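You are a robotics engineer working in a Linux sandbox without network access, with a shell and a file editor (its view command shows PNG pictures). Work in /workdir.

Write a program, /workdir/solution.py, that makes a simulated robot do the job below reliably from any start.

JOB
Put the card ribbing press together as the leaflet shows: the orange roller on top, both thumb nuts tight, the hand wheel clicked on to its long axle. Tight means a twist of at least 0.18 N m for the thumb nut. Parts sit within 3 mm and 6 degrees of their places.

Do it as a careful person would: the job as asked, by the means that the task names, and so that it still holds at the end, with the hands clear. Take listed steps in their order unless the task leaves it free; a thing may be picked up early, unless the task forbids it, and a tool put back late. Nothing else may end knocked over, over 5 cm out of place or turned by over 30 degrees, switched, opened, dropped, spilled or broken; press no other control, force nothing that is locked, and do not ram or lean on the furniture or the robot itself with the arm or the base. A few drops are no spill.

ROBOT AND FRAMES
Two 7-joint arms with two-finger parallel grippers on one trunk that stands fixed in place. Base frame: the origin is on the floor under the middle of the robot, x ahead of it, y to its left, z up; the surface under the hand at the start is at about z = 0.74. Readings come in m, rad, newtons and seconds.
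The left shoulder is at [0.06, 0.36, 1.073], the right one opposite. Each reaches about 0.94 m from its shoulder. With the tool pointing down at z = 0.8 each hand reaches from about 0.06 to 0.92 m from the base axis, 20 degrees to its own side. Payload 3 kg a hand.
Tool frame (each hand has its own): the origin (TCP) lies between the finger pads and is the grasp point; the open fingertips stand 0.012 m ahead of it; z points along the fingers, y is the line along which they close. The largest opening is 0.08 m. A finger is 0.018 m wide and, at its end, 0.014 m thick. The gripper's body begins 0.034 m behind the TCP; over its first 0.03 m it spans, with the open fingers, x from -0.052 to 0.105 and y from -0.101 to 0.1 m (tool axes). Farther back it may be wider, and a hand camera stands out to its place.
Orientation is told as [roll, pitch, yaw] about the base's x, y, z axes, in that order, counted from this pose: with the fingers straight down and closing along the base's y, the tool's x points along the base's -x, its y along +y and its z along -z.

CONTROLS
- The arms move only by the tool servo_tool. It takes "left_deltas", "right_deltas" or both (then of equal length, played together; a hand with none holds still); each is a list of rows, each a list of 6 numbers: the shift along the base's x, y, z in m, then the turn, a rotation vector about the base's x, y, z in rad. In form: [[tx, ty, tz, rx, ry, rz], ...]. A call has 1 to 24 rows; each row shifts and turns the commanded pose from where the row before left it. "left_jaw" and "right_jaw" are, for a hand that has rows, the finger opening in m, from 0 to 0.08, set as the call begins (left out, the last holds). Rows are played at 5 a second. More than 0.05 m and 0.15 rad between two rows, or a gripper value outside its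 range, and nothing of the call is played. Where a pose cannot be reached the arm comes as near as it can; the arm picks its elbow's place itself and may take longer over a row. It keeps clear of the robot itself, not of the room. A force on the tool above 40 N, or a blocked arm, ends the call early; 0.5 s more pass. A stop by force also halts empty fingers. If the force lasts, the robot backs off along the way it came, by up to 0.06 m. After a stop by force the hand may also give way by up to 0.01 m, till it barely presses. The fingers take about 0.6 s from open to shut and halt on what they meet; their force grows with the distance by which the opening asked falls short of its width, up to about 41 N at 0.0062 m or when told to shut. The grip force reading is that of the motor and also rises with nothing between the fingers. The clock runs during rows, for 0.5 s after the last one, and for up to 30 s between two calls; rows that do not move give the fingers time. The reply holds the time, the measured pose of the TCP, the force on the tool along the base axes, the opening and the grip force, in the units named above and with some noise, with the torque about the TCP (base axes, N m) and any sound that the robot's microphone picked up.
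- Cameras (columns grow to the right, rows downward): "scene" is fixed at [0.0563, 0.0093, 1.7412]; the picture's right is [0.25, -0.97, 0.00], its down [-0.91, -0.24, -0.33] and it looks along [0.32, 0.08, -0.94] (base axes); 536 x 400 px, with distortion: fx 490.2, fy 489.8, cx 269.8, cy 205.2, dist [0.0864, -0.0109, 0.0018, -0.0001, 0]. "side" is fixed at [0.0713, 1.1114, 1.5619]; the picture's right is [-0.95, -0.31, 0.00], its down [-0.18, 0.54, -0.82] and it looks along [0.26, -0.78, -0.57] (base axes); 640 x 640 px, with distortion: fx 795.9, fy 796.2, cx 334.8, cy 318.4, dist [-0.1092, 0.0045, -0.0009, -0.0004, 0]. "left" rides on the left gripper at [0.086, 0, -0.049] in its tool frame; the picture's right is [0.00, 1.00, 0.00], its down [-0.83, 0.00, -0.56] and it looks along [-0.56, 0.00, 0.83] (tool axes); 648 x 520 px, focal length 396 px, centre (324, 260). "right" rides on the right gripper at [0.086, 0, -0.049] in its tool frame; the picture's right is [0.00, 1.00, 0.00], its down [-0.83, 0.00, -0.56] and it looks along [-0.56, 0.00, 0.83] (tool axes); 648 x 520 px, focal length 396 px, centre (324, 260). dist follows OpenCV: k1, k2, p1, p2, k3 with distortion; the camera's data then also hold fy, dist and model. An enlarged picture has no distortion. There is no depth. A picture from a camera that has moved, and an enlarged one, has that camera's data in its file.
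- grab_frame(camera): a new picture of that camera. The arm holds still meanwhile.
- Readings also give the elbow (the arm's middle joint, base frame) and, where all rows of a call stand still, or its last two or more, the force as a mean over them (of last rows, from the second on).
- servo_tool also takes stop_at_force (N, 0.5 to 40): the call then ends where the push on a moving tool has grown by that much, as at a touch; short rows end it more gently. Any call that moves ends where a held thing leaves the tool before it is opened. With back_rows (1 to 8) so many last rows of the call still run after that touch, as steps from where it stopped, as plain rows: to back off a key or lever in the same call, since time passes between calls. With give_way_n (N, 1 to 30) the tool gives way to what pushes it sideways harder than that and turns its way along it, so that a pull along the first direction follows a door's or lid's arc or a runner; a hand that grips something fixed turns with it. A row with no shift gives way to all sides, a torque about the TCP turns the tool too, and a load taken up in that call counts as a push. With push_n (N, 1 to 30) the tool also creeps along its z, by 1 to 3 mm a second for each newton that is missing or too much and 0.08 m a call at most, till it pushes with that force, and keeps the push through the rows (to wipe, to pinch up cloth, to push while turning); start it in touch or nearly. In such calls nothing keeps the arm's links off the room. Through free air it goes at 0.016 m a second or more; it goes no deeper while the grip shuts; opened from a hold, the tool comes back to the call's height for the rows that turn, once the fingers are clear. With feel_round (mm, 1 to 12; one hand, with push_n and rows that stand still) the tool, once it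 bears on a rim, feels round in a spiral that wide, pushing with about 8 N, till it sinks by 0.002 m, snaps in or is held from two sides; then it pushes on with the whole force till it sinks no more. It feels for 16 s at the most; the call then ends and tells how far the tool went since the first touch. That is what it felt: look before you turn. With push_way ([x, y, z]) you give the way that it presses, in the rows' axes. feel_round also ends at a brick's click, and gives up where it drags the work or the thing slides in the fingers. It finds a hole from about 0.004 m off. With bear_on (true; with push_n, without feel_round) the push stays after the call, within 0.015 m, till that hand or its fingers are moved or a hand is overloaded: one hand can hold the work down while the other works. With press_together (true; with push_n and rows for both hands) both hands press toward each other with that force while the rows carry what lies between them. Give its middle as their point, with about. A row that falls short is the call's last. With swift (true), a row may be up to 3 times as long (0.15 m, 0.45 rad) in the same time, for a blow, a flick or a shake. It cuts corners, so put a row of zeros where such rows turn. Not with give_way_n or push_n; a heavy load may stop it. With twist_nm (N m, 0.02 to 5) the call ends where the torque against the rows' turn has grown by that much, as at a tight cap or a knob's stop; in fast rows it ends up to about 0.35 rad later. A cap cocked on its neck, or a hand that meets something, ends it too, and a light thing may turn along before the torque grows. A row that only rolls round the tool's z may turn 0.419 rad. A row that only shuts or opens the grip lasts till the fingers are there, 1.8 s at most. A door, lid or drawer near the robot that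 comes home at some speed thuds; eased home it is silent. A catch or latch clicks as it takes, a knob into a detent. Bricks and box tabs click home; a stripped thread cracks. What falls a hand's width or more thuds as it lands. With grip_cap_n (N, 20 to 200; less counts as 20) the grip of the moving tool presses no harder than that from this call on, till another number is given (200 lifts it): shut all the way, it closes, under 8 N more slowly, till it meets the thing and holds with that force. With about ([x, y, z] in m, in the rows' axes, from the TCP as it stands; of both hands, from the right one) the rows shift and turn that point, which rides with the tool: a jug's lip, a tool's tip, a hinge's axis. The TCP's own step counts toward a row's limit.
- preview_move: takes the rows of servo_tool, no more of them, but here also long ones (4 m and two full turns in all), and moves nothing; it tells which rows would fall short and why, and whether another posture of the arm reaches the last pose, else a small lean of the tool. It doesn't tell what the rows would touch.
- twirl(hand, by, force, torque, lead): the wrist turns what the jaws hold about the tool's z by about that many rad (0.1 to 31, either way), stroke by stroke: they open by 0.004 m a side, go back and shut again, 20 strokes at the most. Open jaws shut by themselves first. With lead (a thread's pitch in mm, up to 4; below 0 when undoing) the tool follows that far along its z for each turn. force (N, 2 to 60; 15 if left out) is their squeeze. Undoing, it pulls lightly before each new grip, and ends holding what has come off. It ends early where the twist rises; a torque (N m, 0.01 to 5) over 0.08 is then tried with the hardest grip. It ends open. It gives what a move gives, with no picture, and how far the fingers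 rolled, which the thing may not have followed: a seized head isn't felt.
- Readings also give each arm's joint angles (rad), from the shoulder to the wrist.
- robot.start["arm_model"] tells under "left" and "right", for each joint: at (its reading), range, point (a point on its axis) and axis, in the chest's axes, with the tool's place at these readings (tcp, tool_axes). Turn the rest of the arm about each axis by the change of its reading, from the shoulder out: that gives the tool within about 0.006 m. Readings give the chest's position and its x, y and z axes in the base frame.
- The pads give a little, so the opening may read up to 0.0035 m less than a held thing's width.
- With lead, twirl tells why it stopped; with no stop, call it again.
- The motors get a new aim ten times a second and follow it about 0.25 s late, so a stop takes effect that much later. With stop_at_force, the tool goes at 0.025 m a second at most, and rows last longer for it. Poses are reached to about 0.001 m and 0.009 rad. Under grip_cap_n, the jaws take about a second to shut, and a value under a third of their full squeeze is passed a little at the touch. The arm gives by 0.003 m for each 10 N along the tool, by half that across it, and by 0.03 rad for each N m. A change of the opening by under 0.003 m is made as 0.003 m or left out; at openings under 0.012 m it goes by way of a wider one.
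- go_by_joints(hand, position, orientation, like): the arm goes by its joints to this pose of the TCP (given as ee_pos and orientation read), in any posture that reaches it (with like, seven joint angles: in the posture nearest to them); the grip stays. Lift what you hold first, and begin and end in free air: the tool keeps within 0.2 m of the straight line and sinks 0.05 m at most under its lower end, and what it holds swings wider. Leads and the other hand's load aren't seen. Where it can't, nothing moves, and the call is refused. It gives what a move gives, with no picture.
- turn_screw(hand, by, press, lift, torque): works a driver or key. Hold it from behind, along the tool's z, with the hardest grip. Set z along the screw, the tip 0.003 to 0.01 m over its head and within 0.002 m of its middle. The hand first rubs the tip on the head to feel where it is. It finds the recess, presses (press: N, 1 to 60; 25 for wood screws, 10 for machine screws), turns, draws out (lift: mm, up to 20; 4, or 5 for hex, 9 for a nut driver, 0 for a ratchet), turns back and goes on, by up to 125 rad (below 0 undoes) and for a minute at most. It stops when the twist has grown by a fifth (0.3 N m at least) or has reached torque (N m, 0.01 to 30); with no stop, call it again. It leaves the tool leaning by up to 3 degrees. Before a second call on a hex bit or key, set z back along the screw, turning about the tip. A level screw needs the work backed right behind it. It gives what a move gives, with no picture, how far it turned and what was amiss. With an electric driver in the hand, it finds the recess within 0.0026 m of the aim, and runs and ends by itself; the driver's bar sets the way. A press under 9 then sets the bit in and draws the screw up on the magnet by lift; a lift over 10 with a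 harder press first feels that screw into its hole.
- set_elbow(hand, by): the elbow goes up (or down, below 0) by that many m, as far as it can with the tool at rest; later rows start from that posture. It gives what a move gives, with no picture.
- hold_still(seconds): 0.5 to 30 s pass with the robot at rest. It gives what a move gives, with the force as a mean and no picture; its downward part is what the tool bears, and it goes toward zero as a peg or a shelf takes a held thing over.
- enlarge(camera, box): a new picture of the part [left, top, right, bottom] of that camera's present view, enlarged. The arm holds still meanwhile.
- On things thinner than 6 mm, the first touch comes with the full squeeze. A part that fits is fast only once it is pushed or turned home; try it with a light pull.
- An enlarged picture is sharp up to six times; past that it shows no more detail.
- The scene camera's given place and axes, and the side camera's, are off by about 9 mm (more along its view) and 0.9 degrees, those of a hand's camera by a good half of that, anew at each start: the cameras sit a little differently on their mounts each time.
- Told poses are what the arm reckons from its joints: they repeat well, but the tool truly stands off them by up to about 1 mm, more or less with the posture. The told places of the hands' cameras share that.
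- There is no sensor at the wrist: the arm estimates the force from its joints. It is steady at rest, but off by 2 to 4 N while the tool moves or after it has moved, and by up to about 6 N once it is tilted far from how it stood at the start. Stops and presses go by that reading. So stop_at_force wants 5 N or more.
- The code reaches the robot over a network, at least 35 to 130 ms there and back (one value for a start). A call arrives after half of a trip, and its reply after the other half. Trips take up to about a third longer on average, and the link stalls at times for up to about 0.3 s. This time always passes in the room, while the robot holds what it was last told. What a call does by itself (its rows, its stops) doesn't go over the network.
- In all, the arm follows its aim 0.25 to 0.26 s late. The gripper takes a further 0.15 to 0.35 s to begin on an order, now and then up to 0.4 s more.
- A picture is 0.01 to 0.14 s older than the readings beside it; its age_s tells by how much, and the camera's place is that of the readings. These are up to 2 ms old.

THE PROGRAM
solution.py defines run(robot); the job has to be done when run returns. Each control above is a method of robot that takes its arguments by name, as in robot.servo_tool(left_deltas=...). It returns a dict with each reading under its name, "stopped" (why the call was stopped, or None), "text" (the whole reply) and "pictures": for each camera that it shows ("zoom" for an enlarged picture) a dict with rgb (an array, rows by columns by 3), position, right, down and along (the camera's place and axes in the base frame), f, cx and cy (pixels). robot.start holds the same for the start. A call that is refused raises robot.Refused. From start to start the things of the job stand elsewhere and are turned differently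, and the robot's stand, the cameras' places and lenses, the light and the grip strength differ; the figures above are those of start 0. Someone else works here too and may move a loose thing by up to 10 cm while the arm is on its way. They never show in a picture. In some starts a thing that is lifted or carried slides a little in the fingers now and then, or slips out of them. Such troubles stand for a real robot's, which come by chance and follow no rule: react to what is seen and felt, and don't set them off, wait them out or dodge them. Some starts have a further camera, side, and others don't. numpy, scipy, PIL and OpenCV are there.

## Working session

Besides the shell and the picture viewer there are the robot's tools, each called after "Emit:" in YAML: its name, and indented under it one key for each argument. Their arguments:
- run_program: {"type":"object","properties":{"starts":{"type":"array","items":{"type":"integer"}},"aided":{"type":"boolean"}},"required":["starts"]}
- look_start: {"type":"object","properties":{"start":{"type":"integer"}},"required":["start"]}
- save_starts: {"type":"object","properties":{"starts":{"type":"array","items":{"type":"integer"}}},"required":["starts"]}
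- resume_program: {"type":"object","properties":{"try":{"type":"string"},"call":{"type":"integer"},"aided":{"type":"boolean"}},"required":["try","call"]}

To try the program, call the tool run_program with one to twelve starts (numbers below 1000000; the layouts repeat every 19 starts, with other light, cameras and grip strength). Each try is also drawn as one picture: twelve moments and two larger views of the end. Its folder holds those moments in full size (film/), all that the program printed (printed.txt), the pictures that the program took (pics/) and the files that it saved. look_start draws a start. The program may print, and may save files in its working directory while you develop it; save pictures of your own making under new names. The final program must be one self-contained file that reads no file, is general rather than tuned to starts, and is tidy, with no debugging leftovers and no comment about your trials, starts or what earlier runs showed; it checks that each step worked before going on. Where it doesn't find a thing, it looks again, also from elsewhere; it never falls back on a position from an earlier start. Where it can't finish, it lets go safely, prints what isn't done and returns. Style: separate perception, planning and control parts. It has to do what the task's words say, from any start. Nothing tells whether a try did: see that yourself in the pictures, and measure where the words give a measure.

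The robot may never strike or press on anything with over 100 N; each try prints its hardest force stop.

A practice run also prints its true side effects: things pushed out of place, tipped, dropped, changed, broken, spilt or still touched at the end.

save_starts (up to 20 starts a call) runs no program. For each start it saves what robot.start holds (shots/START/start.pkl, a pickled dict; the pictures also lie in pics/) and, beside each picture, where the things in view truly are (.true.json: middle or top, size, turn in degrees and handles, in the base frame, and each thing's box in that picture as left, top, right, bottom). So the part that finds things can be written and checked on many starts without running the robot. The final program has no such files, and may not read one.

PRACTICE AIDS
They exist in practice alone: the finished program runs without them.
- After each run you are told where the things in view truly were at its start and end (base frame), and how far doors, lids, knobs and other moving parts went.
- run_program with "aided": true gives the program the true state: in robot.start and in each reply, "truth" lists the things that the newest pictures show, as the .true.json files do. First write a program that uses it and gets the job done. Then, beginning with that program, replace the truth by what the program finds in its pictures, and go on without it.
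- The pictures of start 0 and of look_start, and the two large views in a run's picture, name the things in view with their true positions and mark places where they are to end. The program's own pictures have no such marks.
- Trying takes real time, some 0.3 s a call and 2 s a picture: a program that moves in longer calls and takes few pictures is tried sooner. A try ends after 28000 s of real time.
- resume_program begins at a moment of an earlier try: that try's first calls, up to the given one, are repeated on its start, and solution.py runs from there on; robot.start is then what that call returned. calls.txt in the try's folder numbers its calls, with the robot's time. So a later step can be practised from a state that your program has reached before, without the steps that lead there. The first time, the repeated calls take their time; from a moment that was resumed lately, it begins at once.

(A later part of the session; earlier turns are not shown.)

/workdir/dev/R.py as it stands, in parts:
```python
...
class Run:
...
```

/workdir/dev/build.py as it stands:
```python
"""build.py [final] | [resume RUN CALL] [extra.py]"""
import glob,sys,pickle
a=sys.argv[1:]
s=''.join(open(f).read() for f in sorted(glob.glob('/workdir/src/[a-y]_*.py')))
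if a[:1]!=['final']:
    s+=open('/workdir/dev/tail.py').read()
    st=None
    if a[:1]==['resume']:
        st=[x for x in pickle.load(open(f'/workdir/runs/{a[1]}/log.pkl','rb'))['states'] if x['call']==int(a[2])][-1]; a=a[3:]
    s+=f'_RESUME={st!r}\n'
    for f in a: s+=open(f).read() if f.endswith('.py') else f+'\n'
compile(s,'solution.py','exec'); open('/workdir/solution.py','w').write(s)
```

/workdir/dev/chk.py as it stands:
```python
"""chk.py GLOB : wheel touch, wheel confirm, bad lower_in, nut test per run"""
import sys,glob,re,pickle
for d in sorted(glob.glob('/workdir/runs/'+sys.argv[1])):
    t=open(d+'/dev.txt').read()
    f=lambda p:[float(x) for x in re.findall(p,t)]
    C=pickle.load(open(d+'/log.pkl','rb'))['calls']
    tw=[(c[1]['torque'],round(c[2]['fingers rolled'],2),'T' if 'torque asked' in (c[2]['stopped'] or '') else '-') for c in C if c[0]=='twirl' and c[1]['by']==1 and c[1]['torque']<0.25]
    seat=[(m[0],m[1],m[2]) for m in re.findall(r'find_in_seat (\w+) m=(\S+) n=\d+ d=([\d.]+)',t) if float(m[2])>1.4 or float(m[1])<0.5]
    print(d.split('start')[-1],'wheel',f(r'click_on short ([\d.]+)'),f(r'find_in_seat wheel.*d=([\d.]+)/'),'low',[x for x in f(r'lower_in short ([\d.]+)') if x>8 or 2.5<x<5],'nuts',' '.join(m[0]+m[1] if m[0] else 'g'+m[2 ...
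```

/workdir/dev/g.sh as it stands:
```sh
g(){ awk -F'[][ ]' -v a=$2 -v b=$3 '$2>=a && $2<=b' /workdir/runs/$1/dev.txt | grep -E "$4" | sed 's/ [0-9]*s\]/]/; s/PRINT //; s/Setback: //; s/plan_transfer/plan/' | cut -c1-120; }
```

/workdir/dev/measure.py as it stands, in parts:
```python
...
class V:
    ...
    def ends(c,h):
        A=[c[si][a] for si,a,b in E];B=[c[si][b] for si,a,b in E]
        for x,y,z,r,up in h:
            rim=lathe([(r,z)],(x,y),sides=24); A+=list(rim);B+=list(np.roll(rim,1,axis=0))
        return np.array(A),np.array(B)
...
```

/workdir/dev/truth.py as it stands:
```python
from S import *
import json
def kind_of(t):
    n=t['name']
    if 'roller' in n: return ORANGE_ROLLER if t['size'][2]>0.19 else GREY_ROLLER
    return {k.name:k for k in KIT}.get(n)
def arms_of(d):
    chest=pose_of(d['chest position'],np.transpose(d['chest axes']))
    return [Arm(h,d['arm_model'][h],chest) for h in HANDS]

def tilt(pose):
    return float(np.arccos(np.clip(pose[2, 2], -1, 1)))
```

```bash
cd /workdir; python dev/chk.py '051_*' 2>&1 | cut -c1-200 | tail -16; ls runs/051_start215/film; grep -E "wheel" runs/051_start215/dev.txt | tail -8 | cut -c1-150
```

```text
207 wheel [3.2] [0.4] low [] nuts g3.8 g2.2 g0.8 g-0.2 .22T .3T g3.3 g2.0 g0.5 g-0.6 g-0.4 .22T .3T nut 0.48 0.6
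208 wheel [3.0] [0.8] low [] nuts g3.4 g3.7 g0.8 g0.0 g0.1 .22T .3T g3.3 g2.3 g0.0 g-0.6 .22T .3T
209 wheel [3.3] [0.1] low [] nuts g3.8 g2.3 g1.0 g-0.8 .22T .3T g3.2 g1.5 g0.5 g-0.4 .22T .3T
210 wheel [2.9] [0.9] low [] nuts g4.3 g1.8 g0.2 g-0.3 .22T .3T g4.0 g2.6 g0.5 g-0.6 .22T .3T
211 wheel [4.0] [0.6] low [] nuts g3.8 g3.0 g0.9 g-0.2 g-0.3 .22T .3F .22T g3.7 g2.3 g0.6 g-0.1 .22T .3T
212 wheel [2.9] [0.4] low [] nuts g4.3 g3.1 g1.1 g0.0 .22T .3T g3.3 g1.9 g0.7 g-0.2 .22T .3T
213 wheel [3.2] [0.2] low [] nuts g3.9 g2.0 g0.7 g-0.6 g-0.3 .22T .3T g3.6 g2.0 g0.2 g-0.7 .22T .3T
214 wheel [2.7] [0.5] low [] nuts g4.3 g2.2 g0.6 g-0.5 .22T .3T g4.0 g2.2 g0.6 g-0.2 .22T .3T
215 wheel [7.1] [0.9] low [18.0] nuts g4.2 g2.5 g0.5 g-0.6 .22T .3T g3.6 g2.2 g0.4 g-0.2 .22T .3T
216 wheel [3.2] [0.4] low [] nuts g3.7 g2.3 g0.7 g-0.6 .22T .3T g4.1 g2.5 g1.2 g-0.4 .22T .3T
217 wheel [3.5] [0.6] low [] nuts g4.4 g2.6 g0.6 g-0.4 .22T .3T g3.8 g2.1 g0.9 g-0.6 .22T .3T
218 wheel [2.7] [1.1] low [] nuts g4.0 g1.7 g0.1 g-0.2 .22T .3T g3.1 g1.6 g-0.3 g-0.2 .22T .3T
00_0s.png
01_34s.png
02_59s.png
03_96s.png
04_154s.png
05_195s.png
06_302s.png
07_379s.png
08_535s.png
09_746s.png
10_840s.png
11_986s.png
[390 924s] fit wheel m=0.80 n=338 d=1.0/0.6  
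[394 929s] find_in_hand wheel m=0.97 n=46 d=1.6/4.2  
[396 933s] find_in_hand wheel m=0.94 n=46 d=0.4/0.4  
[399 937s] find_in_hand wheel m=0.98 n=46 d=0.1/0.1  
[405 951s] find_in_hand wheel m=0.98 n=46 d=0.1/0.2  
[408 955s] find_in_hand wheel m=0.98 n=46 d=0.0/0.1  
[416 964s] find_in_hand wheel m=0.98 n=46 d=0.9/0.4  
[424 979s] find_in_seat wheel m=0.84 n=172 d=0.9/0.4  
```

View /workdir/runs/051_start215/film.png

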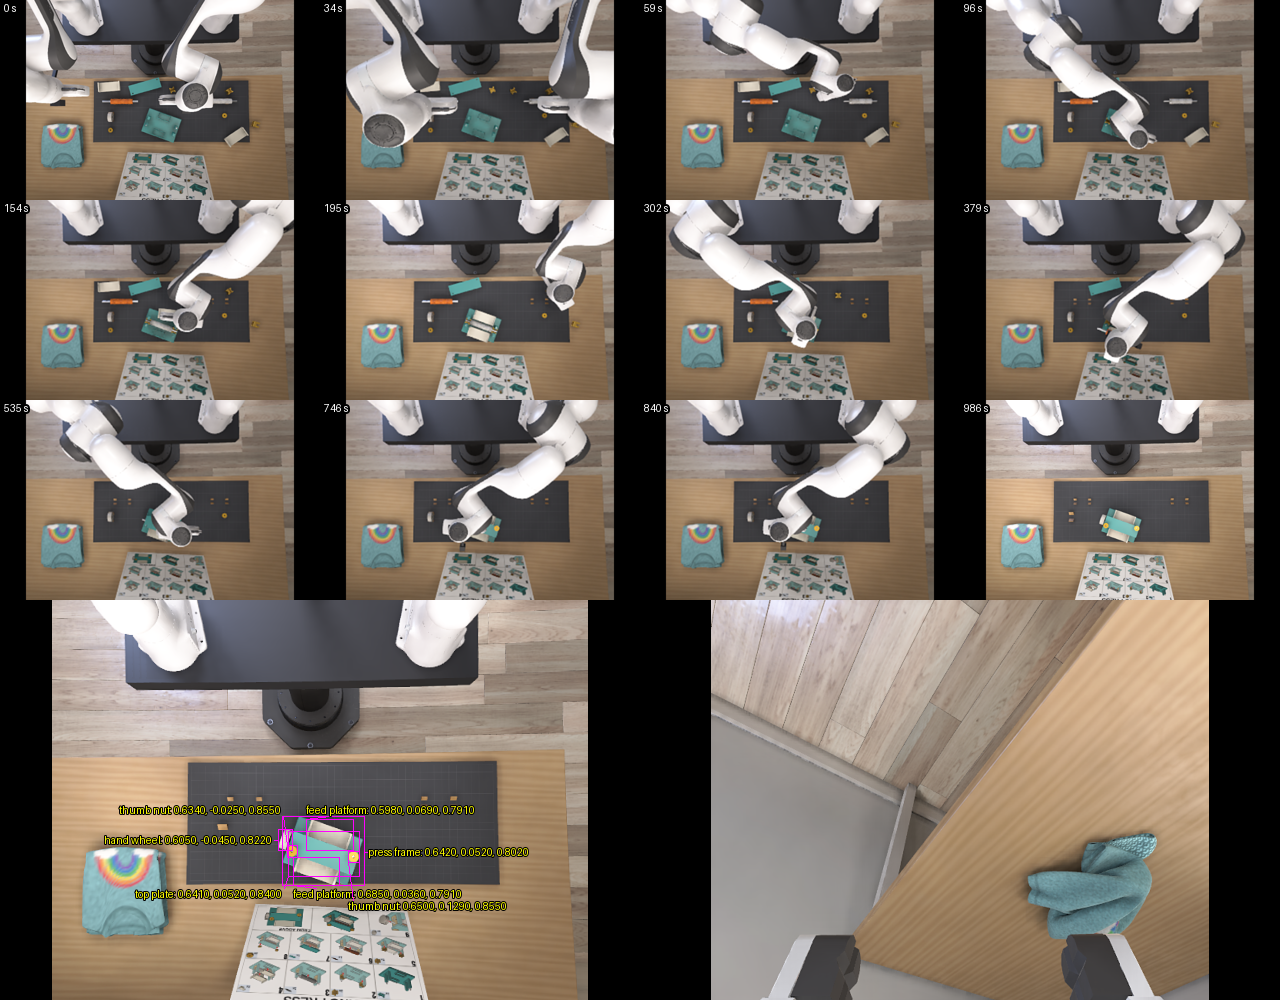

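```bash
cd /workdir/dev; cat chk.py | head -20; . g.sh; g 051_start215 405 426 . | cut -c1-140; cat > t215.py <<'E'
from R import *
r=Run('051_start215')
ims=[cv2.imread(r.files[c]) for c in (416,424)]
cv2.imwrite('/workdir/view/w215.png',np.hstack(ims))
E
python t215.py
```

```text
"""chk.py GLOB : wheel touch, wheel confirm, bad lower_in, nut test per run"""
import sys,glob,re,pickle
for d in sorted(glob.glob('/workdir/runs/'+sys.argv[1])):
    t=open(d+'/dev.txt').read()
    f=lambda p:[float(x) for x in re.findall(p,t)]
    C=pickle.load(open(d+'/log.pkl','rb'))['calls']
    tw=[(c[1]['torque'],round(c[2]['fingers rolled'],2),'T' if 'torque asked' in (c[2]['stopped'] or '') else '-') for c in C if c[0]=='twirl' and c[1]['by']==1 and c[1]['torque']<0.25]
    seat=[(m[0],m[1],m[2]) for m in re.findall(r'find_in_seat (\w+) m=(\S+) n=\d+ d=([\d.]+)',t) if float(m[2])>1.4 or float(m[1])<0.5]
    print(d.split('start')[-1],'wheel',f(r'click_on short ([\d.]+)'),f(r'find_in_seat wheel.*d=([\d.]+)/'),'low',[x for x in f(r'lower_in short ([\d.]+)') if x>8 or 2.5<x<5],'nuts',' '.join(m[0]+m[1] if m[0] else 'g'+m[2] for m in re.findall(r'twist 0(\S+) (.)|gap (\S+)',t)),*[' '.join(s) for s in seat])
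[405] find_in_hand wheel m=0.98 n=46 d=0.1/0.2  
[405] find_frame frame m=0.72 n=145 d=0.5/0.1  
[408] find_in_hand wheel m=0.98 n=46 d=0.0/0.1  
[408] find_frame frame m=0.63 n=327 d=0.3/0.1  
[409]   stopped: stopped in row 7 (right hand): the force on the tool changed by as much as was asked; the commanded pos
[409] feel click_on short 7.1 F [ 0.   0.7 -1.8] 
[413]   extra {'heard': 'snap'}
[416] find_in_hand wheel m=0.98 n=46 d=0.9/0.4  
[416] find_frame frame m=0.62 n=215 d=0.7/0.5  
[424] find_frame frame m=0.66 n=186 d=0.6/0.1  
[424] find_in_seat wheel m=0.84 n=172 d=0.9/0.4  
[426] The press is assembled.
[426] END
```

View /workdir/view/w215.png

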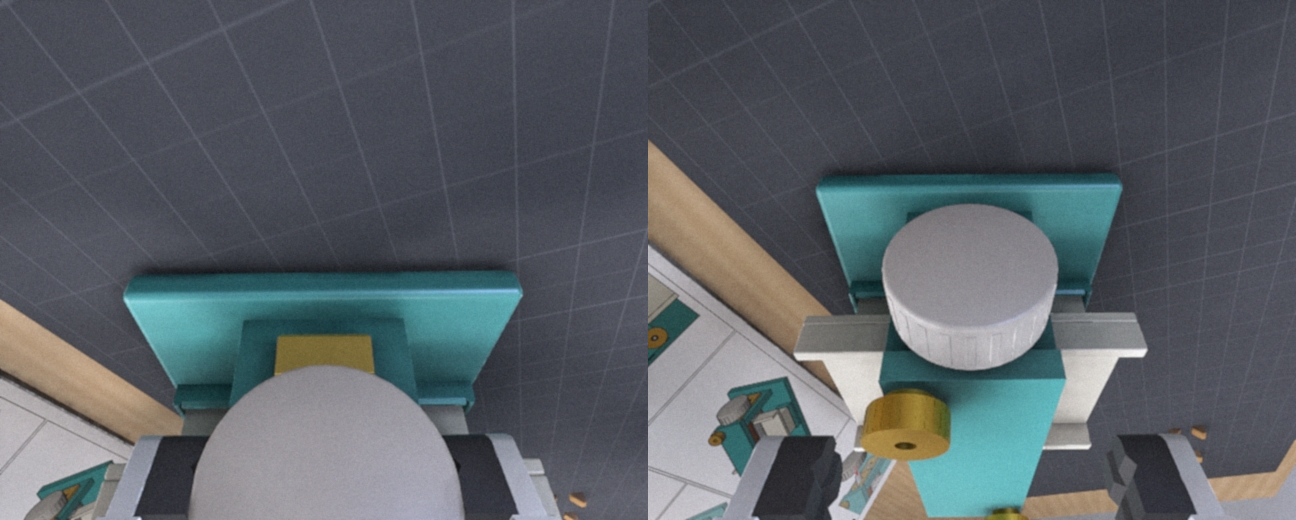

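```bash
cd /workdir; cp -r src src_bak_051; python dev/build.py final; python dev/lint.py; wc -l solution.py; awk 'length>120' solution.py | wc -l; grep -nE "open\(|pickle|truth|import " solution.py; grep -niE "#.*(start [0-9]|trial|earlier run|debug|todo)" solution.py; sed -n 1,40p solution.py; md5sum solution.py
```

```text
unused def run
look 2485 print(f"Setback: {setback}")
look 2541 print(f"Not finished. Still to be fitted: {', '.join(left)}" if left else "The press is assembled.")
2541 solution.py
0
6:import contextlib
7:import copy
8:import itertools
9:from dataclasses import dataclass
10:from functools import lru_cache
12:import cv2
13:import numpy as np
14:from scipy.linalg import block_diag
15:from scipy.spatial import ConvexHull, cKDTree
16:from scipy.spatial.distance import cdist
17:from scipy.spatial.transform import Rotation
"""Assembles the card ribbing press with two arms.

The file has five parts: geometry, the models of the kit, perception, planning and control.
Lengths are in metres unless marked as millimetres. A pose is a 4 x 4 matrix.
"""
import contextlib
import copy
import itertools
from dataclasses import dataclass
from functools import lru_cache

import cv2
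import numpy as np
from scipy.linalg import block_diag
from scipy.spatial import ConvexHull, cKDTree
from scipy.spatial.distance import cdist
from scipy.spatial.transform import Rotation

MM = 0.001
DEG = np.pi / 180
HANDS = ("left", "right")


# ======================================================================================
# Geometry
# ======================================================================================

def unit(v):
    v = np.asarray(v, float)
    return v / np.maximum(np.linalg.norm(v, axis=-1, keepdims=True), 1e-12)


def pose_of(position=(0, 0, 0), rotation=np.eye(3)):
    pose = np.eye(4)
    pose[:3, :3] = rotation
    pose[:3, 3] = position
    return pose


def shift(x=0.0, y=0.0, z=0.0):
b94a179c4a9fa9139b54b4da35fc447a  solution.py
```

Emit:
run_program:
  starts: [219,220,221,222,223,224,225,226,227,228,229,230]

```text
start 219: the program ran to its end; ended at 943 s after 401 calls; force stops 0; side effects: none; picture: runs/052_start219/film.png
truly, at the start (base frame, m): press frame middle [0.507, 0.114, 0.802], turned 74.0 degrees; bearing block middle [0.24, 0.154, 0.758], turned 161.0 degrees; bearing block middle [0.485, 0.304, 0.763], turned -30.0 degrees; bearing block middle [0.583, 0.252, 0.763], turned 179.0 degrees; bearing block middle [0.324, 0.235, 0.763], turned -130.0 degrees; ribbed roller middle [0.37, 0.37, 0.765], turned -1.0 degrees; ribbed roller middle [0.37, -0.179, 0.765], turned 3.0 degrees; feed platform middle [0.487, 0.477, 0.777], turned 68.0 degrees; feed platform middle [0.289, -0.124, 0.777], turned 55.0 degrees; top plate middle [0.335, 0.1, 0.756], turned -90.0 degrees; thumb nut middle [0.571, 0.444, 0.755], turned -68.0 degrees; thumb nut middle [0.248, 0.015, 0.751], turned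 116.0 degrees; hand wheel middle [0.455, -0.23, 0.776], turned -90.0 degrees; black project board middle [0.425, 0.1, 0.751], turned -90.0 degrees; ribbing press leaflet middle [0.758, 0.098, 0.873], turned -101.0 degrees; folded teal t-shirt middle [0.596, -0.482, 0.771], turned -89.0 degrees
truly, at the end (base frame, m): press frame middle [0.507, 0.115, 0.802], turned 74.0 degrees; bearing block middle [0.486, 0.043, 0.817], turned -106.0 degrees; bearing block middle [0.528, 0.188, 0.817], turned -106.0 degrees; bearing block middle [0.528, 0.187, 0.787], turned -106.0 degrees; bearing block middle [0.486, 0.043, 0.787], turned 74.0 degrees; ribbed roller middle [0.507, 0.115, 0.792], turned -16.0 degrees; ribbed roller middle [0.505, 0.107, 0.822], turned 164.0 degrees; feed platform middle [0.461, 0.128, 0.791], turned 73.0 degrees; feed platform middle [0.552, 0.102, 0.791], turned 74.0 degrees; top plate middle [0.507, 0.115, 0.84], turned -106.0 degrees; thumb nut middle [0.505, 0.038, 0.855], turned -129.0 degrees; thumb nut middle [0.509, 0.193, 0.855], turned -59.0 degrees; hand wheel middle [0.479, 0.016, 0.822], turned 164.0 degrees
The press is assembled.

start 220: the program ran to its end; ended at 930 s after 392 calls; force stops 0; side effects: none; picture: runs/052_start220/film.png
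truly, at the start (base frame, m): press frame middle [0.496, 0.057, 0.802], turned -170.0 degrees; bearing block middle [0.518, 0.426, 0.763], turned 73.0 degrees; bearing block middle [0.308, 0.345, 0.763], turned -29.0 degrees; bearing block middle [0.35, 0.246, 0.763], turned 127.0 degrees; bearing block middle [0.51, 0.293, 0.763], turned -36.0 degrees; ribbed roller middle [0.37, 0.37, 0.765], turned 0.0 degrees; ribbed roller middle [0.37, -0.179, 0.765], turned 7.0 degrees; feed platform middle [0.476, 0.497, 0.777], turned -168.0 degrees; feed platform middle [0.566, -0.216, 0.777], turned -54.0 degrees; top plate middle [0.288, 0.065, 0.756], turned 95.0 degrees; thumb nut middle [0.262, 0.253, 0.755], turned 47.0 degrees; thumb nut middle [0.584, 0.181, 0.755], turned -95.0 degrees; hand wheel middle [0.455, -0.23, 0.776], turned -92.0 degrees; ribbing press leaflet middle [0.75, 0.164, 0.873], turned -91.0 degrees; black project board middle [0.425, 0.1, 0.751], turned -90.0 degrees; folded teal t-shirt middle [0.596, -0.482, 0.771], turned -89.0 degrees
truly, at the end (base frame, m): press frame middle [0.496, 0.057, 0.802], turned -170.0 degrees; bearing block middle [0.57, 0.071, 0.787], turned 10.0 degrees; bearing block middle [0.423, 0.044, 0.817], turned 10.0 degrees; bearing block middle [0.422, 0.044, 0.787], turned -169.0 degrees; bearing block middle [0.57, 0.071, 0.817], turned -169.0 degrees; ribbed roller middle [0.497, 0.057, 0.792], turned -80.0 degrees; ribbed roller middle [0.487, 0.056, 0.822], turned 101.0 degrees; feed platform middle [0.504, 0.011, 0.791], turned 10.0 degrees; feed platform middle [0.488, 0.103, 0.791], turned 10.0 degrees; top plate middle [0.497, 0.057, 0.84], turned 11.0 degrees; thumb nut middle [0.426, 0.024,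 0.855], turned 41.0 degrees; thumb nut middle [0.567, 0.09, 0.855], turned -77.0 degrees; hand wheel middle [0.394, 0.038, 0.822], turned -79.0 degrees
The press is assembled.

start 221: the program ran to its end; ended at 1284 s after 595 calls; force stops 0; side effects: none; picture: runs/052_start221/film.png
truly, at the start (base frame, m): press frame middle [0.595, -0.219, 0.802], turned -89.0 degrees; bearing block middle [0.343, 0.102, 0.759], turned 88.0 degrees; bearing block middle [0.594, 0.192, 0.763], turned 70.0 degrees; bearing block middle [0.52, 0.335, 0.763], turned 27.0 degrees; bearing block middle [0.673, 0.305, 0.763], turned -124.0 degrees; ribbed roller middle [0.473, 0.24, 0.765], turned 4.0 degrees; ribbed roller middle [0.47, -0.309, 0.765], turned 9.0 degrees; feed platform middle [0.602, 0.122, 0.777], turned -9.0 degrees; feed platform middle [0.745, -0.38, 0.761], turned 111.0 degrees; top plate middle [0.42, -0.015, 0.756], turned 60.0 degrees; thumb nut middle [0.382, 0.148, 0.755], turned -15.0 degrees; thumb nut middle [0.379, -0.228, 0.755], turned 27.0 degrees; hand wheel middle [0.554, -0.361, 0.776], turned -92.0 degrees; black project board middle [0.526, -0.031, 0.751], turned -90.0 degrees; ribbing press leaflet middle [0.818, -0.063, 0.873], turned -89.0 degrees
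truly, at the end (base frame, m): press frame middle [0.595, -0.219, 0.802], turned -89.0 degrees; bearing block middle [0.596, -0.294, 0.787], turned -89.0 degrees; bearing block middle [0.596, -0.294, 0.817], turned 91.0 degrees; bearing block middle [0.593, -0.143, 0.817], turned 91.0 degrees; bearing block middle [0.593, -0.144, 0.787], turned -89.0 degrees; ribbed roller middle [0.594, -0.219, 0.792], turned 1.0 degrees; ribbed roller middle [0.595, -0.227, 0.822], turned 1.0 degrees; feed platform middle [0.641, -0.218, 0.791], turned -88.0 degrees; feed platform middle [0.548, -0.22, 0.791], turned 91.0 degrees; top plate middle [0.594, -0.219, 0.84], turned 91.0 degrees; thumb nut middle [0.616, -0.293, 0.855], turned -98.0 degrees; thumb nut middle [0.573, -0.144, 0.855], turned 26.0 degrees; hand wheel middle [0.597, -0.321, 0.822], turned 176.0 degrees
Setback: stopped in row 5 (left hand): the held thing left the tool
Setback: stopped in row 8 (right hand): the held thing left the tool
Setback: stopped in row 10 (left hand): the held thing left the tool
Setback: stopped in row 9 (left hand): the held thing left the tool
Setback: stopped in row 9 (right hand): the held thing left the tool
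The press is assembled.

start 222: the program ran to its end; ended at 1065 s after 429 calls; force stops 0; side effects: none; picture: runs/052_start222/film.png
truly, at the start (base frame, m): press frame middle [0.623, -0.023, 0.802], turned 8.0 degrees; bearing block middle [0.595, 0.103, 0.763], turned -118.0 degrees; bearing block middle [0.44, 0.272, 0.763], turned 104.0 degrees; bearing block middle [0.625, 0.292, 0.763], turned 167.0 degrees; bearing block middle [0.571, 0.376, 0.763], turned -57.0 degrees; ribbed roller middle [0.52, 0.32, 0.765], turned 2.0 degrees; ribbed roller middle [0.52, -0.229, 0.765], turned 9.0 degrees; feed platform middle [0.737, 0.342, 0.777], turned -102.0 degrees; feed platform middle [0.738, -0.247, 0.777], turned 107.0 degrees; top plate middle [0.416, -0.032, 0.756], turned 82.0 degrees; thumb nut middle [0.577, 0.425, 0.755], turned -4.0 degrees; thumb nut middle [0.715, 0.093, 0.755], turned 80.0 degrees; hand wheel middle [0.605, -0.28, 0.776], turned -92.0 degrees; black project board middle [0.575, 0.05, 0.751], turned -90.0 degrees; ribbing press leaflet middle [0.913, 0.071, 0.873], turned -84.0 degrees
truly, at the end (base frame, m): press frame middle [0.623, -0.022, 0.802], turned 8.0 degrees; bearing block middle [0.548, -0.032, 0.787], turned -173.0 degrees; bearing block middle [0.697, -0.013, 0.787], turned -173.0 degrees; bearing block middle [0.549, -0.032, 0.817], turned 8.0 degrees; bearing block middle [0.698, -0.012, 0.817], turned -172.0 degrees; ribbed roller middle [0.623, -0.022, 0.792], turned -83.0 degrees; ribbed roller middle [0.614, -0.024, 0.822], turned 98.0 degrees; feed platform middle [0.629, -0.069, 0.791], turned -173.0 degrees; feed platform middle [0.616, 0.024, 0.791], turned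 -173.0 degrees; top plate middle [0.623, -0.022, 0.84], turned -173.0 degrees; thumb nut middle [0.551, -0.051, 0.855], turned -59.0 degrees; thumb nut middle [0.695, 0.007, 0.855], turned 119.0 degrees; hand wheel middle [0.521, -0.037, 0.822], turned -82.0 degrees
Setback: the hand wheel is not where it was
The press is assembled.

start 223: the program ran to its end; ended at 905 s after 373 calls; force stops 0; side effects: none; picture: runs/052_start223/film.png
truly, at the start (base frame, m): press frame middle [0.518, 0.029, 0.802], turned 12.0 degrees; bearing block middle [0.494, 0.374, 0.763], turned 157.0 degrees; bearing block middle [0.624, 0.258, 0.763], turned 154.0 degrees; bearing block middle [0.501, -0.104, 0.763], turned 121.0 degrees; bearing block middle [0.523, 0.145, 0.763], turned -91.0 degrees; ribbed roller middle [0.42, 0.27, 0.765], turned -2.0 degrees; ribbed roller middle [0.42, -0.279, 0.765], turned 5.0 degrees; feed platform middle [0.608, 0.356, 0.777], turned -153.0 degrees; feed platform middle [0.634, -0.291, 0.777], turned -52.0 degrees; top plate middle [0.336, -0.079, 0.756], turned 100.0 degrees; thumb nut middle [0.348, 0.066, 0.755], turned 147.0 degrees; thumb nut middle [0.591, -0.152, 0.755], turned -54.0 degrees; hand wheel middle [0.505, -0.33, 0.776], turned -92.0 degrees; black project board middle [0.475, 0.0, 0.751], turned -90.0 degrees; folded teal t-shirt middle [0.646, -0.582, 0.771], turned -89.0 degrees; folded teal t-shirt middle [0.649, -0.578, 0.75], turned -91.0 degrees
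truly, at the end (base frame, m): press frame middle [0.518, 0.029, 0.802], turned 12.0 degrees; bearing block middle [0.592, 0.044, 0.817], turned -168.0 degrees; bearing block middle [0.444, 0.014, 0.817], turned -168.0 degrees; bearing block middle [0.445, 0.014, 0.787], turned 12.0 degrees; ribbed roller middle [0.518, 0.029, 0.792], turned -78.0 degrees; ribbed roller middle [0.509, 0.027, 0.822], turned -78.0 degrees; feed platform middle [0.527, -0.016, 0.791], turned -168.0 degrees; feed platform middle [0.508, 0.075, 0.791], turned 12.0 degrees; top plate middle [0.519, 0.029, 0.84], turned -168.0 degrees; thumb nut middle [0.588, 0.063, 0.855], turned 154.0 degrees; thumb nut middle [0.449, -0.005, 0.855], turned -68.0 degrees; hand wheel middle [0.417, 0.008, 0.822], turned 101.0 degrees
The press is assembled.

start 224: the program ran to its end; ended at 1151 s after 506 calls; force stops 0; side effects: none; picture: runs/052_start224/film.png
truly, at the start (base frame, m): press frame middle [0.579, 0.002, 0.802], turned -90.0 degrees; bearing block middle [0.609, 0.128, 0.763], turned -88.0 degrees; bearing block middle [0.514, 0.175, 0.763], turned -86.0 degrees; bearing block middle [0.597, 0.428, 0.763], turned -49.0 degrees; bearing block middle [0.476, 0.401, 0.763], turned -173.0 degrees; ribbed roller middle [0.462, 0.272, 0.765], turned -1.0 degrees; ribbed roller middle [0.466, -0.277, 0.765], turned 5.0 degrees; feed platform middle [0.621, 0.306, 0.777], turned 94.0 degrees; feed platform middle [0.596, -0.241, 0.777], turned 113.0 degrees; top plate middle [0.429, 0.001, 0.756], turned -90.0 degrees; thumb nut middle [0.352, -0.037, 0.755], turned -78.0 degrees; thumb nut middle [0.417, -0.176, 0.755], turned 164.0 degrees; hand wheel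 middle [0.551, -0.328, 0.776], turned -93.0 degrees; black project board middle [0.519, 0.002, 0.751], turned -90.0 degrees; ribbing press leaflet middle [0.829, -0.104, 0.873], turned -83.0 degrees
truly, at the end (base frame, m): press frame middle [0.579, 0.002, 0.802], turned -90.0 degrees; bearing block middle [0.58, -0.073, 0.817], turned -89.0 degrees; bearing block middle [0.58, -0.073, 0.787], turned -90.0 degrees; bearing block middle [0.579, 0.078, 0.787], turned 91.0 degrees; bearing block middle [0.579, 0.078, 0.817], turned -90.0 degrees; ribbed roller middle [0.579, 0.003, 0.792], turned 0.0 degrees; ribbed roller middle [0.579, -0.005, 0.822], turned 0.0 degrees; feed platform middle [0.626, 0.003, 0.791], turned 91.0 degrees; feed platform middle [0.532, 0.003, 0.791], turned 90.0 degrees; top plate middle [0.579, 0.002, 0.84], turned -90.0 degrees; thumb nut middle [0.559, 0.077, 0.855], turned -50.0 degrees; thumb nut middle [0.599, -0.072, 0.855], turned -118.0 degrees; hand wheel middle [0.58, -0.099, 0.822], turned -180.0 degrees
Setback: the bearing block has slid too far in the fingers
Setback: the top plate is not where it was
Setback: stopped in row 16 (left hand): the held thing left the tool
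The press is assembled.

start 225: the program ran to its end; ended at 1281 s after 587 calls; force stops 0; side effects: none; picture: runs/052_start225/film.png
truly, at the start (base frame, m): press frame middle [0.593, 0.072, 0.802], turned 8.0 degrees; bearing block middle [0.71, 0.429, 0.759], turned 94.0 degrees; bearing block middle [0.52, 0.426, 0.763], turned 1.0 degrees; bearing block middle [0.538, 0.246, 0.763], turned -168.0 degrees; bearing block middle [0.632, 0.254, 0.763], turned 11.0 degrees; ribbed roller middle [0.47, 0.37, 0.765], turned 1.0 degrees; ribbed roller middle [0.47, -0.179, 0.765], turned 5.0 degrees; feed platform middle [0.585, 0.569, 0.761], turned 9.0 degrees; feed platform middle [0.601, -0.141, 0.777], turned 87.0 degrees; top plate middle [0.435, 0.1, 0.756], turned -90.0 degrees; thumb nut middle [0.357, -0.057, 0.755], turned 131.0 degrees; thumb nut middle [0.396, -0.201, 0.755], turned 113.0 degrees; hand wheel middle [0.555, -0.23, 0.776], turned -92.0 degrees; folded teal t-shirt middle [0.696, -0.482, 0.771], turned -89.0 degrees; black project board middle [0.525, 0.1, 0.751], turned -90.0 degrees; folded teal t-shirt middle [0.699, -0.478, 0.75], turned -91.0 degrees
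truly, at the end (base frame, m): press frame middle [0.593, 0.072, 0.802], turned 9.0 degrees; bearing block middle [0.519, 0.06, 0.817], turned 9.0 degrees; bearing block middle [0.667, 0.083, 0.817], turned -171.0 degrees; bearing block middle [0.518, 0.06, 0.787], turned -172.0 degrees; bearing block middle [0.667, 0.083, 0.787], turned 9.0 degrees; ribbed roller middle [0.592, 0.072, 0.792], turned -81.0 degrees; ribbed roller middle [0.583, 0.07, 0.822], turned -81.0 degrees; feed platform middle [0.599, 0.026, 0.791], turned 8.0 degrees; feed platform middle [0.585, 0.118, 0.791], turned -171.0 degrees; top plate middle [0.593, 0.072, 0.84], turned -171.0 degrees; thumb nut middle [0.521, 0.041, 0.855], turned 128.0 degrees; thumb nut middle [0.664, 0.102, 0.855], turned 139.0 degrees; hand wheel middle [0.49, 0.056, 0.822], turned -81.0 degrees
Setback: the bearing block does not go in
Setback: the bearing block does not go in
Setback: the bearing block does not go in
The press is assembled.

start 226: the program ran to its end; ended at 1159 s after 435 calls; force stops 0; side effects: none; picture: runs/052_start226/film.png
truly, at the start (base frame, m): press frame middle [0.547, 0.057, 0.802], turned -70.0 degrees; bearing block middle [0.465, 0.409, 0.763], turned 84.0 degrees; bearing block middle [0.289, 0.221, 0.759], turned 137.0 degrees; bearing block middle [0.675, 0.288, 0.753], turned 162.0 degrees; bearing block middle [0.656, 0.402, 0.76], turned -69.0 degrees; ribbed roller middle [0.42, 0.32, 0.765], turned -1.0 degrees; ribbed roller middle [0.42, -0.229, 0.765], turned 3.0 degrees; feed platform middle [0.571, 0.479, 0.777], turned -73.0 degrees; feed platform middle [0.616, -0.218, 0.777], turned -179.0 degrees; top plate middle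 [0.377, 0.071, 0.756], turned 83.0 degrees; thumb nut middle [0.586, 0.267, 0.755], turned 125.0 degrees; thumb nut middle [0.353, -0.22, 0.755], turned -2.0 degrees; hand wheel middle [0.505, -0.28, 0.776], turned -92.0 degrees; ribbing press leaflet middle [0.809, 0.006, 0.873], turned -84.0 degrees; folded teal t-shirt middle [0.646, -0.532, 0.771], turned -89.0 degrees; black project board middle [0.475, 0.05, 0.751], turned -90.0 degrees
truly, at the end (base frame, m): press frame middle [0.546, 0.058, 0.802], turned -70.0 degrees; bearing block middle [0.521, 0.129, 0.787], turned 110.0 degrees; bearing block middle [0.572, -0.012, 0.817], turned -70.0 degrees; bearing block middle [0.52, 0.128, 0.817], turned -70.0 degrees; bearing block middle [0.572, -0.012, 0.787], turned -70.0 degrees; ribbed roller middle [0.547, 0.058, 0.792], turned -160.0 degrees; ribbed roller middle [0.549, 0.049, 0.822], turned -159.0 degrees; feed platform middle [0.59, 0.074, 0.791], turned -70.0 degrees; feed platform middle [0.503, 0.041, 0.791], turned -70.0 degrees; top plate middle [0.546, 0.059, 0.84], turned 110.0 degrees; thumb nut middle [0.502, 0.122, 0.855], turned 22.0 degrees; thumb nut middle [0.59, -0.006, 0.855], turned 24.0 degrees; hand wheel middle [0.582, -0.039, 0.822], turned -160.0 degrees
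The press is assembled.

start 227: the program ran to its end; ended at 980 s after 398 calls; force stops 0; side effects: none; picture: runs/052_start227/film.png
truly, at the start (base frame, m): press frame middle [0.526, 0.064, 0.802], turned -89.0 degrees; bearing block middle [0.634, 0.052, 0.763], turned -157.0 degrees; bearing block middle [0.473, 0.248, 0.763], turned -4.0 degrees; bearing block middle [0.456, 0.424, 0.763], turned 119.0 degrees; bearing block middle [0.474, 0.352, 0.763], turned -160.0 degrees; ribbed roller middle [0.406, 0.332, 0.765], turned 0.0 degrees; ribbed roller middle [0.417, -0.217, 0.765], turned 3.0 degrees; feed platform middle [0.617, 0.448, 0.777], turned 143.0 degrees; feed platform middle [0.653, -0.255, 0.775], turned 13.0 degrees; top plate middle [0.385, 0.071, 0.756], turned 74.0 degrees; thumb nut middle [0.562, 0.213, 0.755], turned 153.0 degrees; thumb nut middle [0.608, -0.336, 0.755], turned 50.0 degrees; hand wheel middle [0.503, -0.266, 0.776], turned -93.0 degrees; black project board middle [0.466, 0.063, 0.751], turned -89.0 degrees; ribbing press leaflet middle [0.815, 0.014, 0.873], turned -94.0 degrees
truly, at the end (base frame, m): press frame middle [0.527, 0.065, 0.802], turned -89.0 degrees; bearing block middle [0.528, -0.01, 0.817], turned -89.0 degrees; bearing block middle [0.528, -0.01, 0.787], turned -89.0 degrees; bearing block middle [0.525, 0.14, 0.787], turned 91.0 degrees; bearing block middle [0.525, 0.14, 0.817], turned -89.0 degrees; ribbed roller middle [0.527, 0.066, 0.792], turned 1.0 degrees; ribbed roller middle [0.526, 0.057, 0.822], turned -179.0 degrees; feed platform middle [0.573, 0.066, 0.791], turned 91.0 degrees; feed platform middle [0.479, 0.064, 0.791], turned 91.0 degrees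; top plate middle [0.526, 0.064, 0.84], turned 91.0 degrees; thumb nut middle [0.547, -0.01, 0.855], turned -167.0 degrees; thumb nut middle [0.506, 0.14, 0.855], turned 74.0 degrees; hand wheel middle [0.528, -0.038, 0.822], turned 1.0 degrees
The press is assembled.

start 228: the program ran to its end; ended at 1176 s after 543 calls; force stops 0; side effects: none; picture: runs/052_start228/film.png
truly, at the start (base frame, m): press frame middle [0.484, 0.109, 0.802], turned -89.0 degrees; bearing block middle [0.569, 0.462, 0.763], turned 138.0 degrees; bearing block middle [0.277, 0.354, 0.763], turned 74.0 degrees; bearing block middle [0.582, 0.235, 0.763], turned -116.0 degrees; bearing block middle [0.272, 0.304, 0.763], turned 57.0 degrees; ribbed roller middle [0.364, 0.376, 0.765], turned 0.0 degrees; ribbed roller middle [0.374, -0.173, 0.765], turned 6.0 degrees; feed platform middle [0.456, 0.443, 0.777], turned -16.0 degrees; feed platform middle [0.586, -0.174, 0.777], turned 17.0 degrees; top plate middle [0.352, 0.037, 0.756], turned 89.0 degrees; thumb nut middle [0.362, 0.251, 0.755], turned 39.0 degrees; thumb nut middle [0.277, 0.097, 0.755], turned -109.0 degrees; hand wheel middle [0.46, -0.222, 0.776], turned -92.0 degrees; ribbing press leaflet middle [0.765, 0.145, 0.873], turned -87.0 degrees; black project board middle [0.424, 0.107, 0.751], turned -89.0 degrees; folded teal t-shirt middle [0.595, -0.482, 0.771], turned -89.0 degrees
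truly, at the end (base frame, m): press frame middle [0.484, 0.109, 0.802], turned -89.0 degrees; bearing block middle [0.482, 0.183, 0.787], turned 91.0 degrees; bearing block middle [0.486, 0.033, 0.817], turned -89.0 degrees; bearing block middle [0.485, 0.033, 0.787], turned -89.0 degrees; bearing block middle [0.483, 0.184, 0.817], turned 91.0 degrees; ribbed roller middle [0.484, 0.108, 0.792], turned 1.0 degrees; ribbed roller middle [0.485, 0.1, 0.822], turned 1.0 degrees; feed platform middle [0.437, 0.107, 0.791], turned -89.0 degrees; feed platform middle [0.531, 0.109, 0.791], turned 91.0 degrees; top plate middle [0.484, 0.109, 0.84], turned 91.0 degrees; thumb nut middle [0.505, 0.034, 0.855], turned 41.0 degrees; thumb nut middle [0.463, 0.183, 0.855], turned -130.0 degrees; hand wheel middle [0.486, 0.005, 0.822], turned 170.0 degrees
Setback: stopped in row 19 (left hand): the held thing left the tool
Setback: stopped in row 5 (left hand): the held thing left the tool
Setback: stopped in row 5 (right hand): the held thing left the tool
Setback: the thumb nut is not where it was
Setback: stopped in row 5 (right hand): the held thing left the tool
The press is assembled.

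start 229: the program ran to its end; ended at 1022 s after 427 calls; force stops 0; side effects: none; picture: runs/052_start229/film.png
truly, at the start (base frame, m): press frame middle [0.6, -0.016, 0.802], turned -6.0 degrees; bearing block middle [0.551, -0.144, 0.763], turned -126.0 degrees; bearing block middle [0.424, 0.124, 0.763], turned -29.0 degrees; bearing block middle [0.397, 0.241, 0.763], turned -76.0 degrees; bearing block middle [0.559, 0.107, 0.763], turned -138.0 degrees; ribbed roller middle [0.466, 0.266, 0.765], turned -1.0 degrees; ribbed roller middle [0.457, -0.283, 0.765], turned 5.0 degrees; feed platform middle [0.625, 0.382, 0.777], turned -27.0 degrees; feed platform middle [0.671, -0.383, 0.777], turned 35.0 degrees; top plate middle [0.426, -0.003, 0.756], turned -91.0 degrees; thumb nut middle [0.409, -0.133, 0.755], turned 95.0 degrees; thumb nut middle [0.592, -0.217, 0.755], turned -44.0 degrees; hand wheel middle [0.541, -0.335, 0.776], turned -91.0 degrees; black project board middle [0.516, -0.004, 0.751], turned -91.0 degrees; ribbing press leaflet middle [0.852, 0.006, 0.873], turned -100.0 degrees; folded teal t-shirt middle [0.695, -0.582, 0.771], turned -89.0 degrees
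truly, at the end (base frame, m): press frame middle [0.6, -0.016, 0.802], turned -5.0 degrees; bearing block middle [0.675, -0.023, 0.787], turned 175.0 degrees; bearing block middle [0.526, -0.009, 0.787], turned -5.0 degrees; bearing block middle [0.526, -0.009, 0.817], turned -5.0 degrees; bearing block middle [0.676, -0.023, 0.817], turned 175.0 degrees; ribbed roller middle [0.6, -0.015, 0.792], turned -95.0 degrees; ribbed roller middle [0.591, -0.015, 0.822], turned -95.0 degrees; feed platform middle [0.596, -0.062, 0.791], turned 174.0 degrees; feed platform middle [0.605, 0.031, 0.791], turned 174.0 degrees; top plate middle [0.6, -0.016, 0.84], turned 175.0 degrees; thumb nut middle [0.677, -0.003, 0.855], turned 99.0 degrees; thumb nut middle [0.524, -0.028, 0.855], turned -35.0 degrees; hand wheel middle [0.497, -0.006, 0.822], turned 85.0 degrees
Setback: stopped in row 5 (left hand): the held thing left the tool
The press is assembled.

start 230: the program ran to its end; ended at 1054 s after 493 calls; force stops 0; side effects: none; picture: runs/052_start230/film.png
truly, at the start (base frame, m): press frame middle [0.542, 0.114, 0.802], turned -89.0 degrees; bearing block middle [0.354, 0.445, 0.763], turned -30.0 degrees; bearing block middle [0.608, 0.388, 0.763], turned -112.0 degrees; bearing block middle [0.458, 0.523, 0.763], turned -171.0 degrees; bearing block middle [0.5, 0.345, 0.763], turned -106.0 degrees; ribbed roller middle [0.424, 0.383, 0.765], turned -3.0 degrees; ribbed roller middle [0.429, -0.166, 0.765], turned 4.0 degrees; feed platform middle [0.6, 0.493, 0.777], turned -18.0 degrees; feed platform middle [0.551, -0.059, 0.777], turned 140.0 degrees; top plate middle [0.33, 0.273, 0.756], turned 73.0 degrees; thumb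 nut middle [0.643, 0.332, 0.755], turned 96.0 degrees; thumb nut middle [0.363, -0.067, 0.755], turned -21.0 degrees; hand wheel middle [0.514, -0.216, 0.776], turned -93.0 degrees; black project board middle [0.482, 0.113, 0.751], turned -89.0 degrees; ribbing press leaflet middle [0.793, 0.158, 0.873], turned -85.0 degrees
truly, at the end (base frame, m): press frame middle [0.541, 0.115, 0.802], turned -90.0 degrees; bearing block middle [0.542, 0.039, 0.817], turned 90.0 degrees; bearing block middle [0.54, 0.189, 0.787], turned -90.0 degrees; bearing block middle [0.54, 0.19, 0.817], turned 90.0 degrees; bearing block middle [0.542, 0.039, 0.787], turned -89.0 degrees; ribbed roller middle [0.541, 0.115, 0.792], turned 1.0 degrees; ribbed roller middle [0.541, 0.106, 0.822], turned -179.0 degrees; feed platform middle [0.494, 0.114, 0.791], turned -90.0 degrees; feed platform middle [0.588, 0.115, 0.791], turned 90.0 degrees; top plate middle [0.541, 0.115, 0.84], turned 90.0 degrees; thumb nut middle [0.521, 0.189, 0.855], turned 78.0 degrees; thumb nut middle [0.561, 0.04, 0.855], turned 1.0 degrees; hand wheel middle [0.542, 0.011, 0.822], turned 1.0 degrees
Setback: stopped in row 8 (left hand): the held thing left the tool
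Setback: stopped in row 9 (left hand): the held thing left the tool
Setback: the bearing block is not where it was
The press is assembled.
```

```bash
cd /workdir; cp solution.py dev/solution_final_052.py; ls runs/052_start225 ; cat > dev/endpics.py <<'E'
import sys,glob,os,cv2,numpy as np
ims=[]
for d in sorted(glob.glob('/workdir/runs/'+sys.argv[1])):
    f=sorted(glob.glob(d+'/pics/*.png'),key=lambda f:int(os.path.basename(f).split('_')[0]))[-1]
    im=cv2.resize(cv2.imread(f),(432,347),interpolation=cv2.INTER_AREA); cv2.putText(im,d[-3:],(5,22),0,0.8,(0,255,255),2); ims.append(im)
while len(ims)%4: ims.append(ims[0]*0)
cv2.imwrite('/workdir/view/ends.png',np.vstack([np.hstack(ims[i:i+4]) for i in range(0,len(ims),4)]))
E
python dev/endpics.py '052_*'; grep -c . runs/052_start225/calls.txt; sed -n 1,200p runs/052_start225/calls.txt | cut -c1-120 | grep -n -iE "stop" | head -40
```

```text
calls.txt
film
film.png
pics
printed.txt
solution.py
587
```

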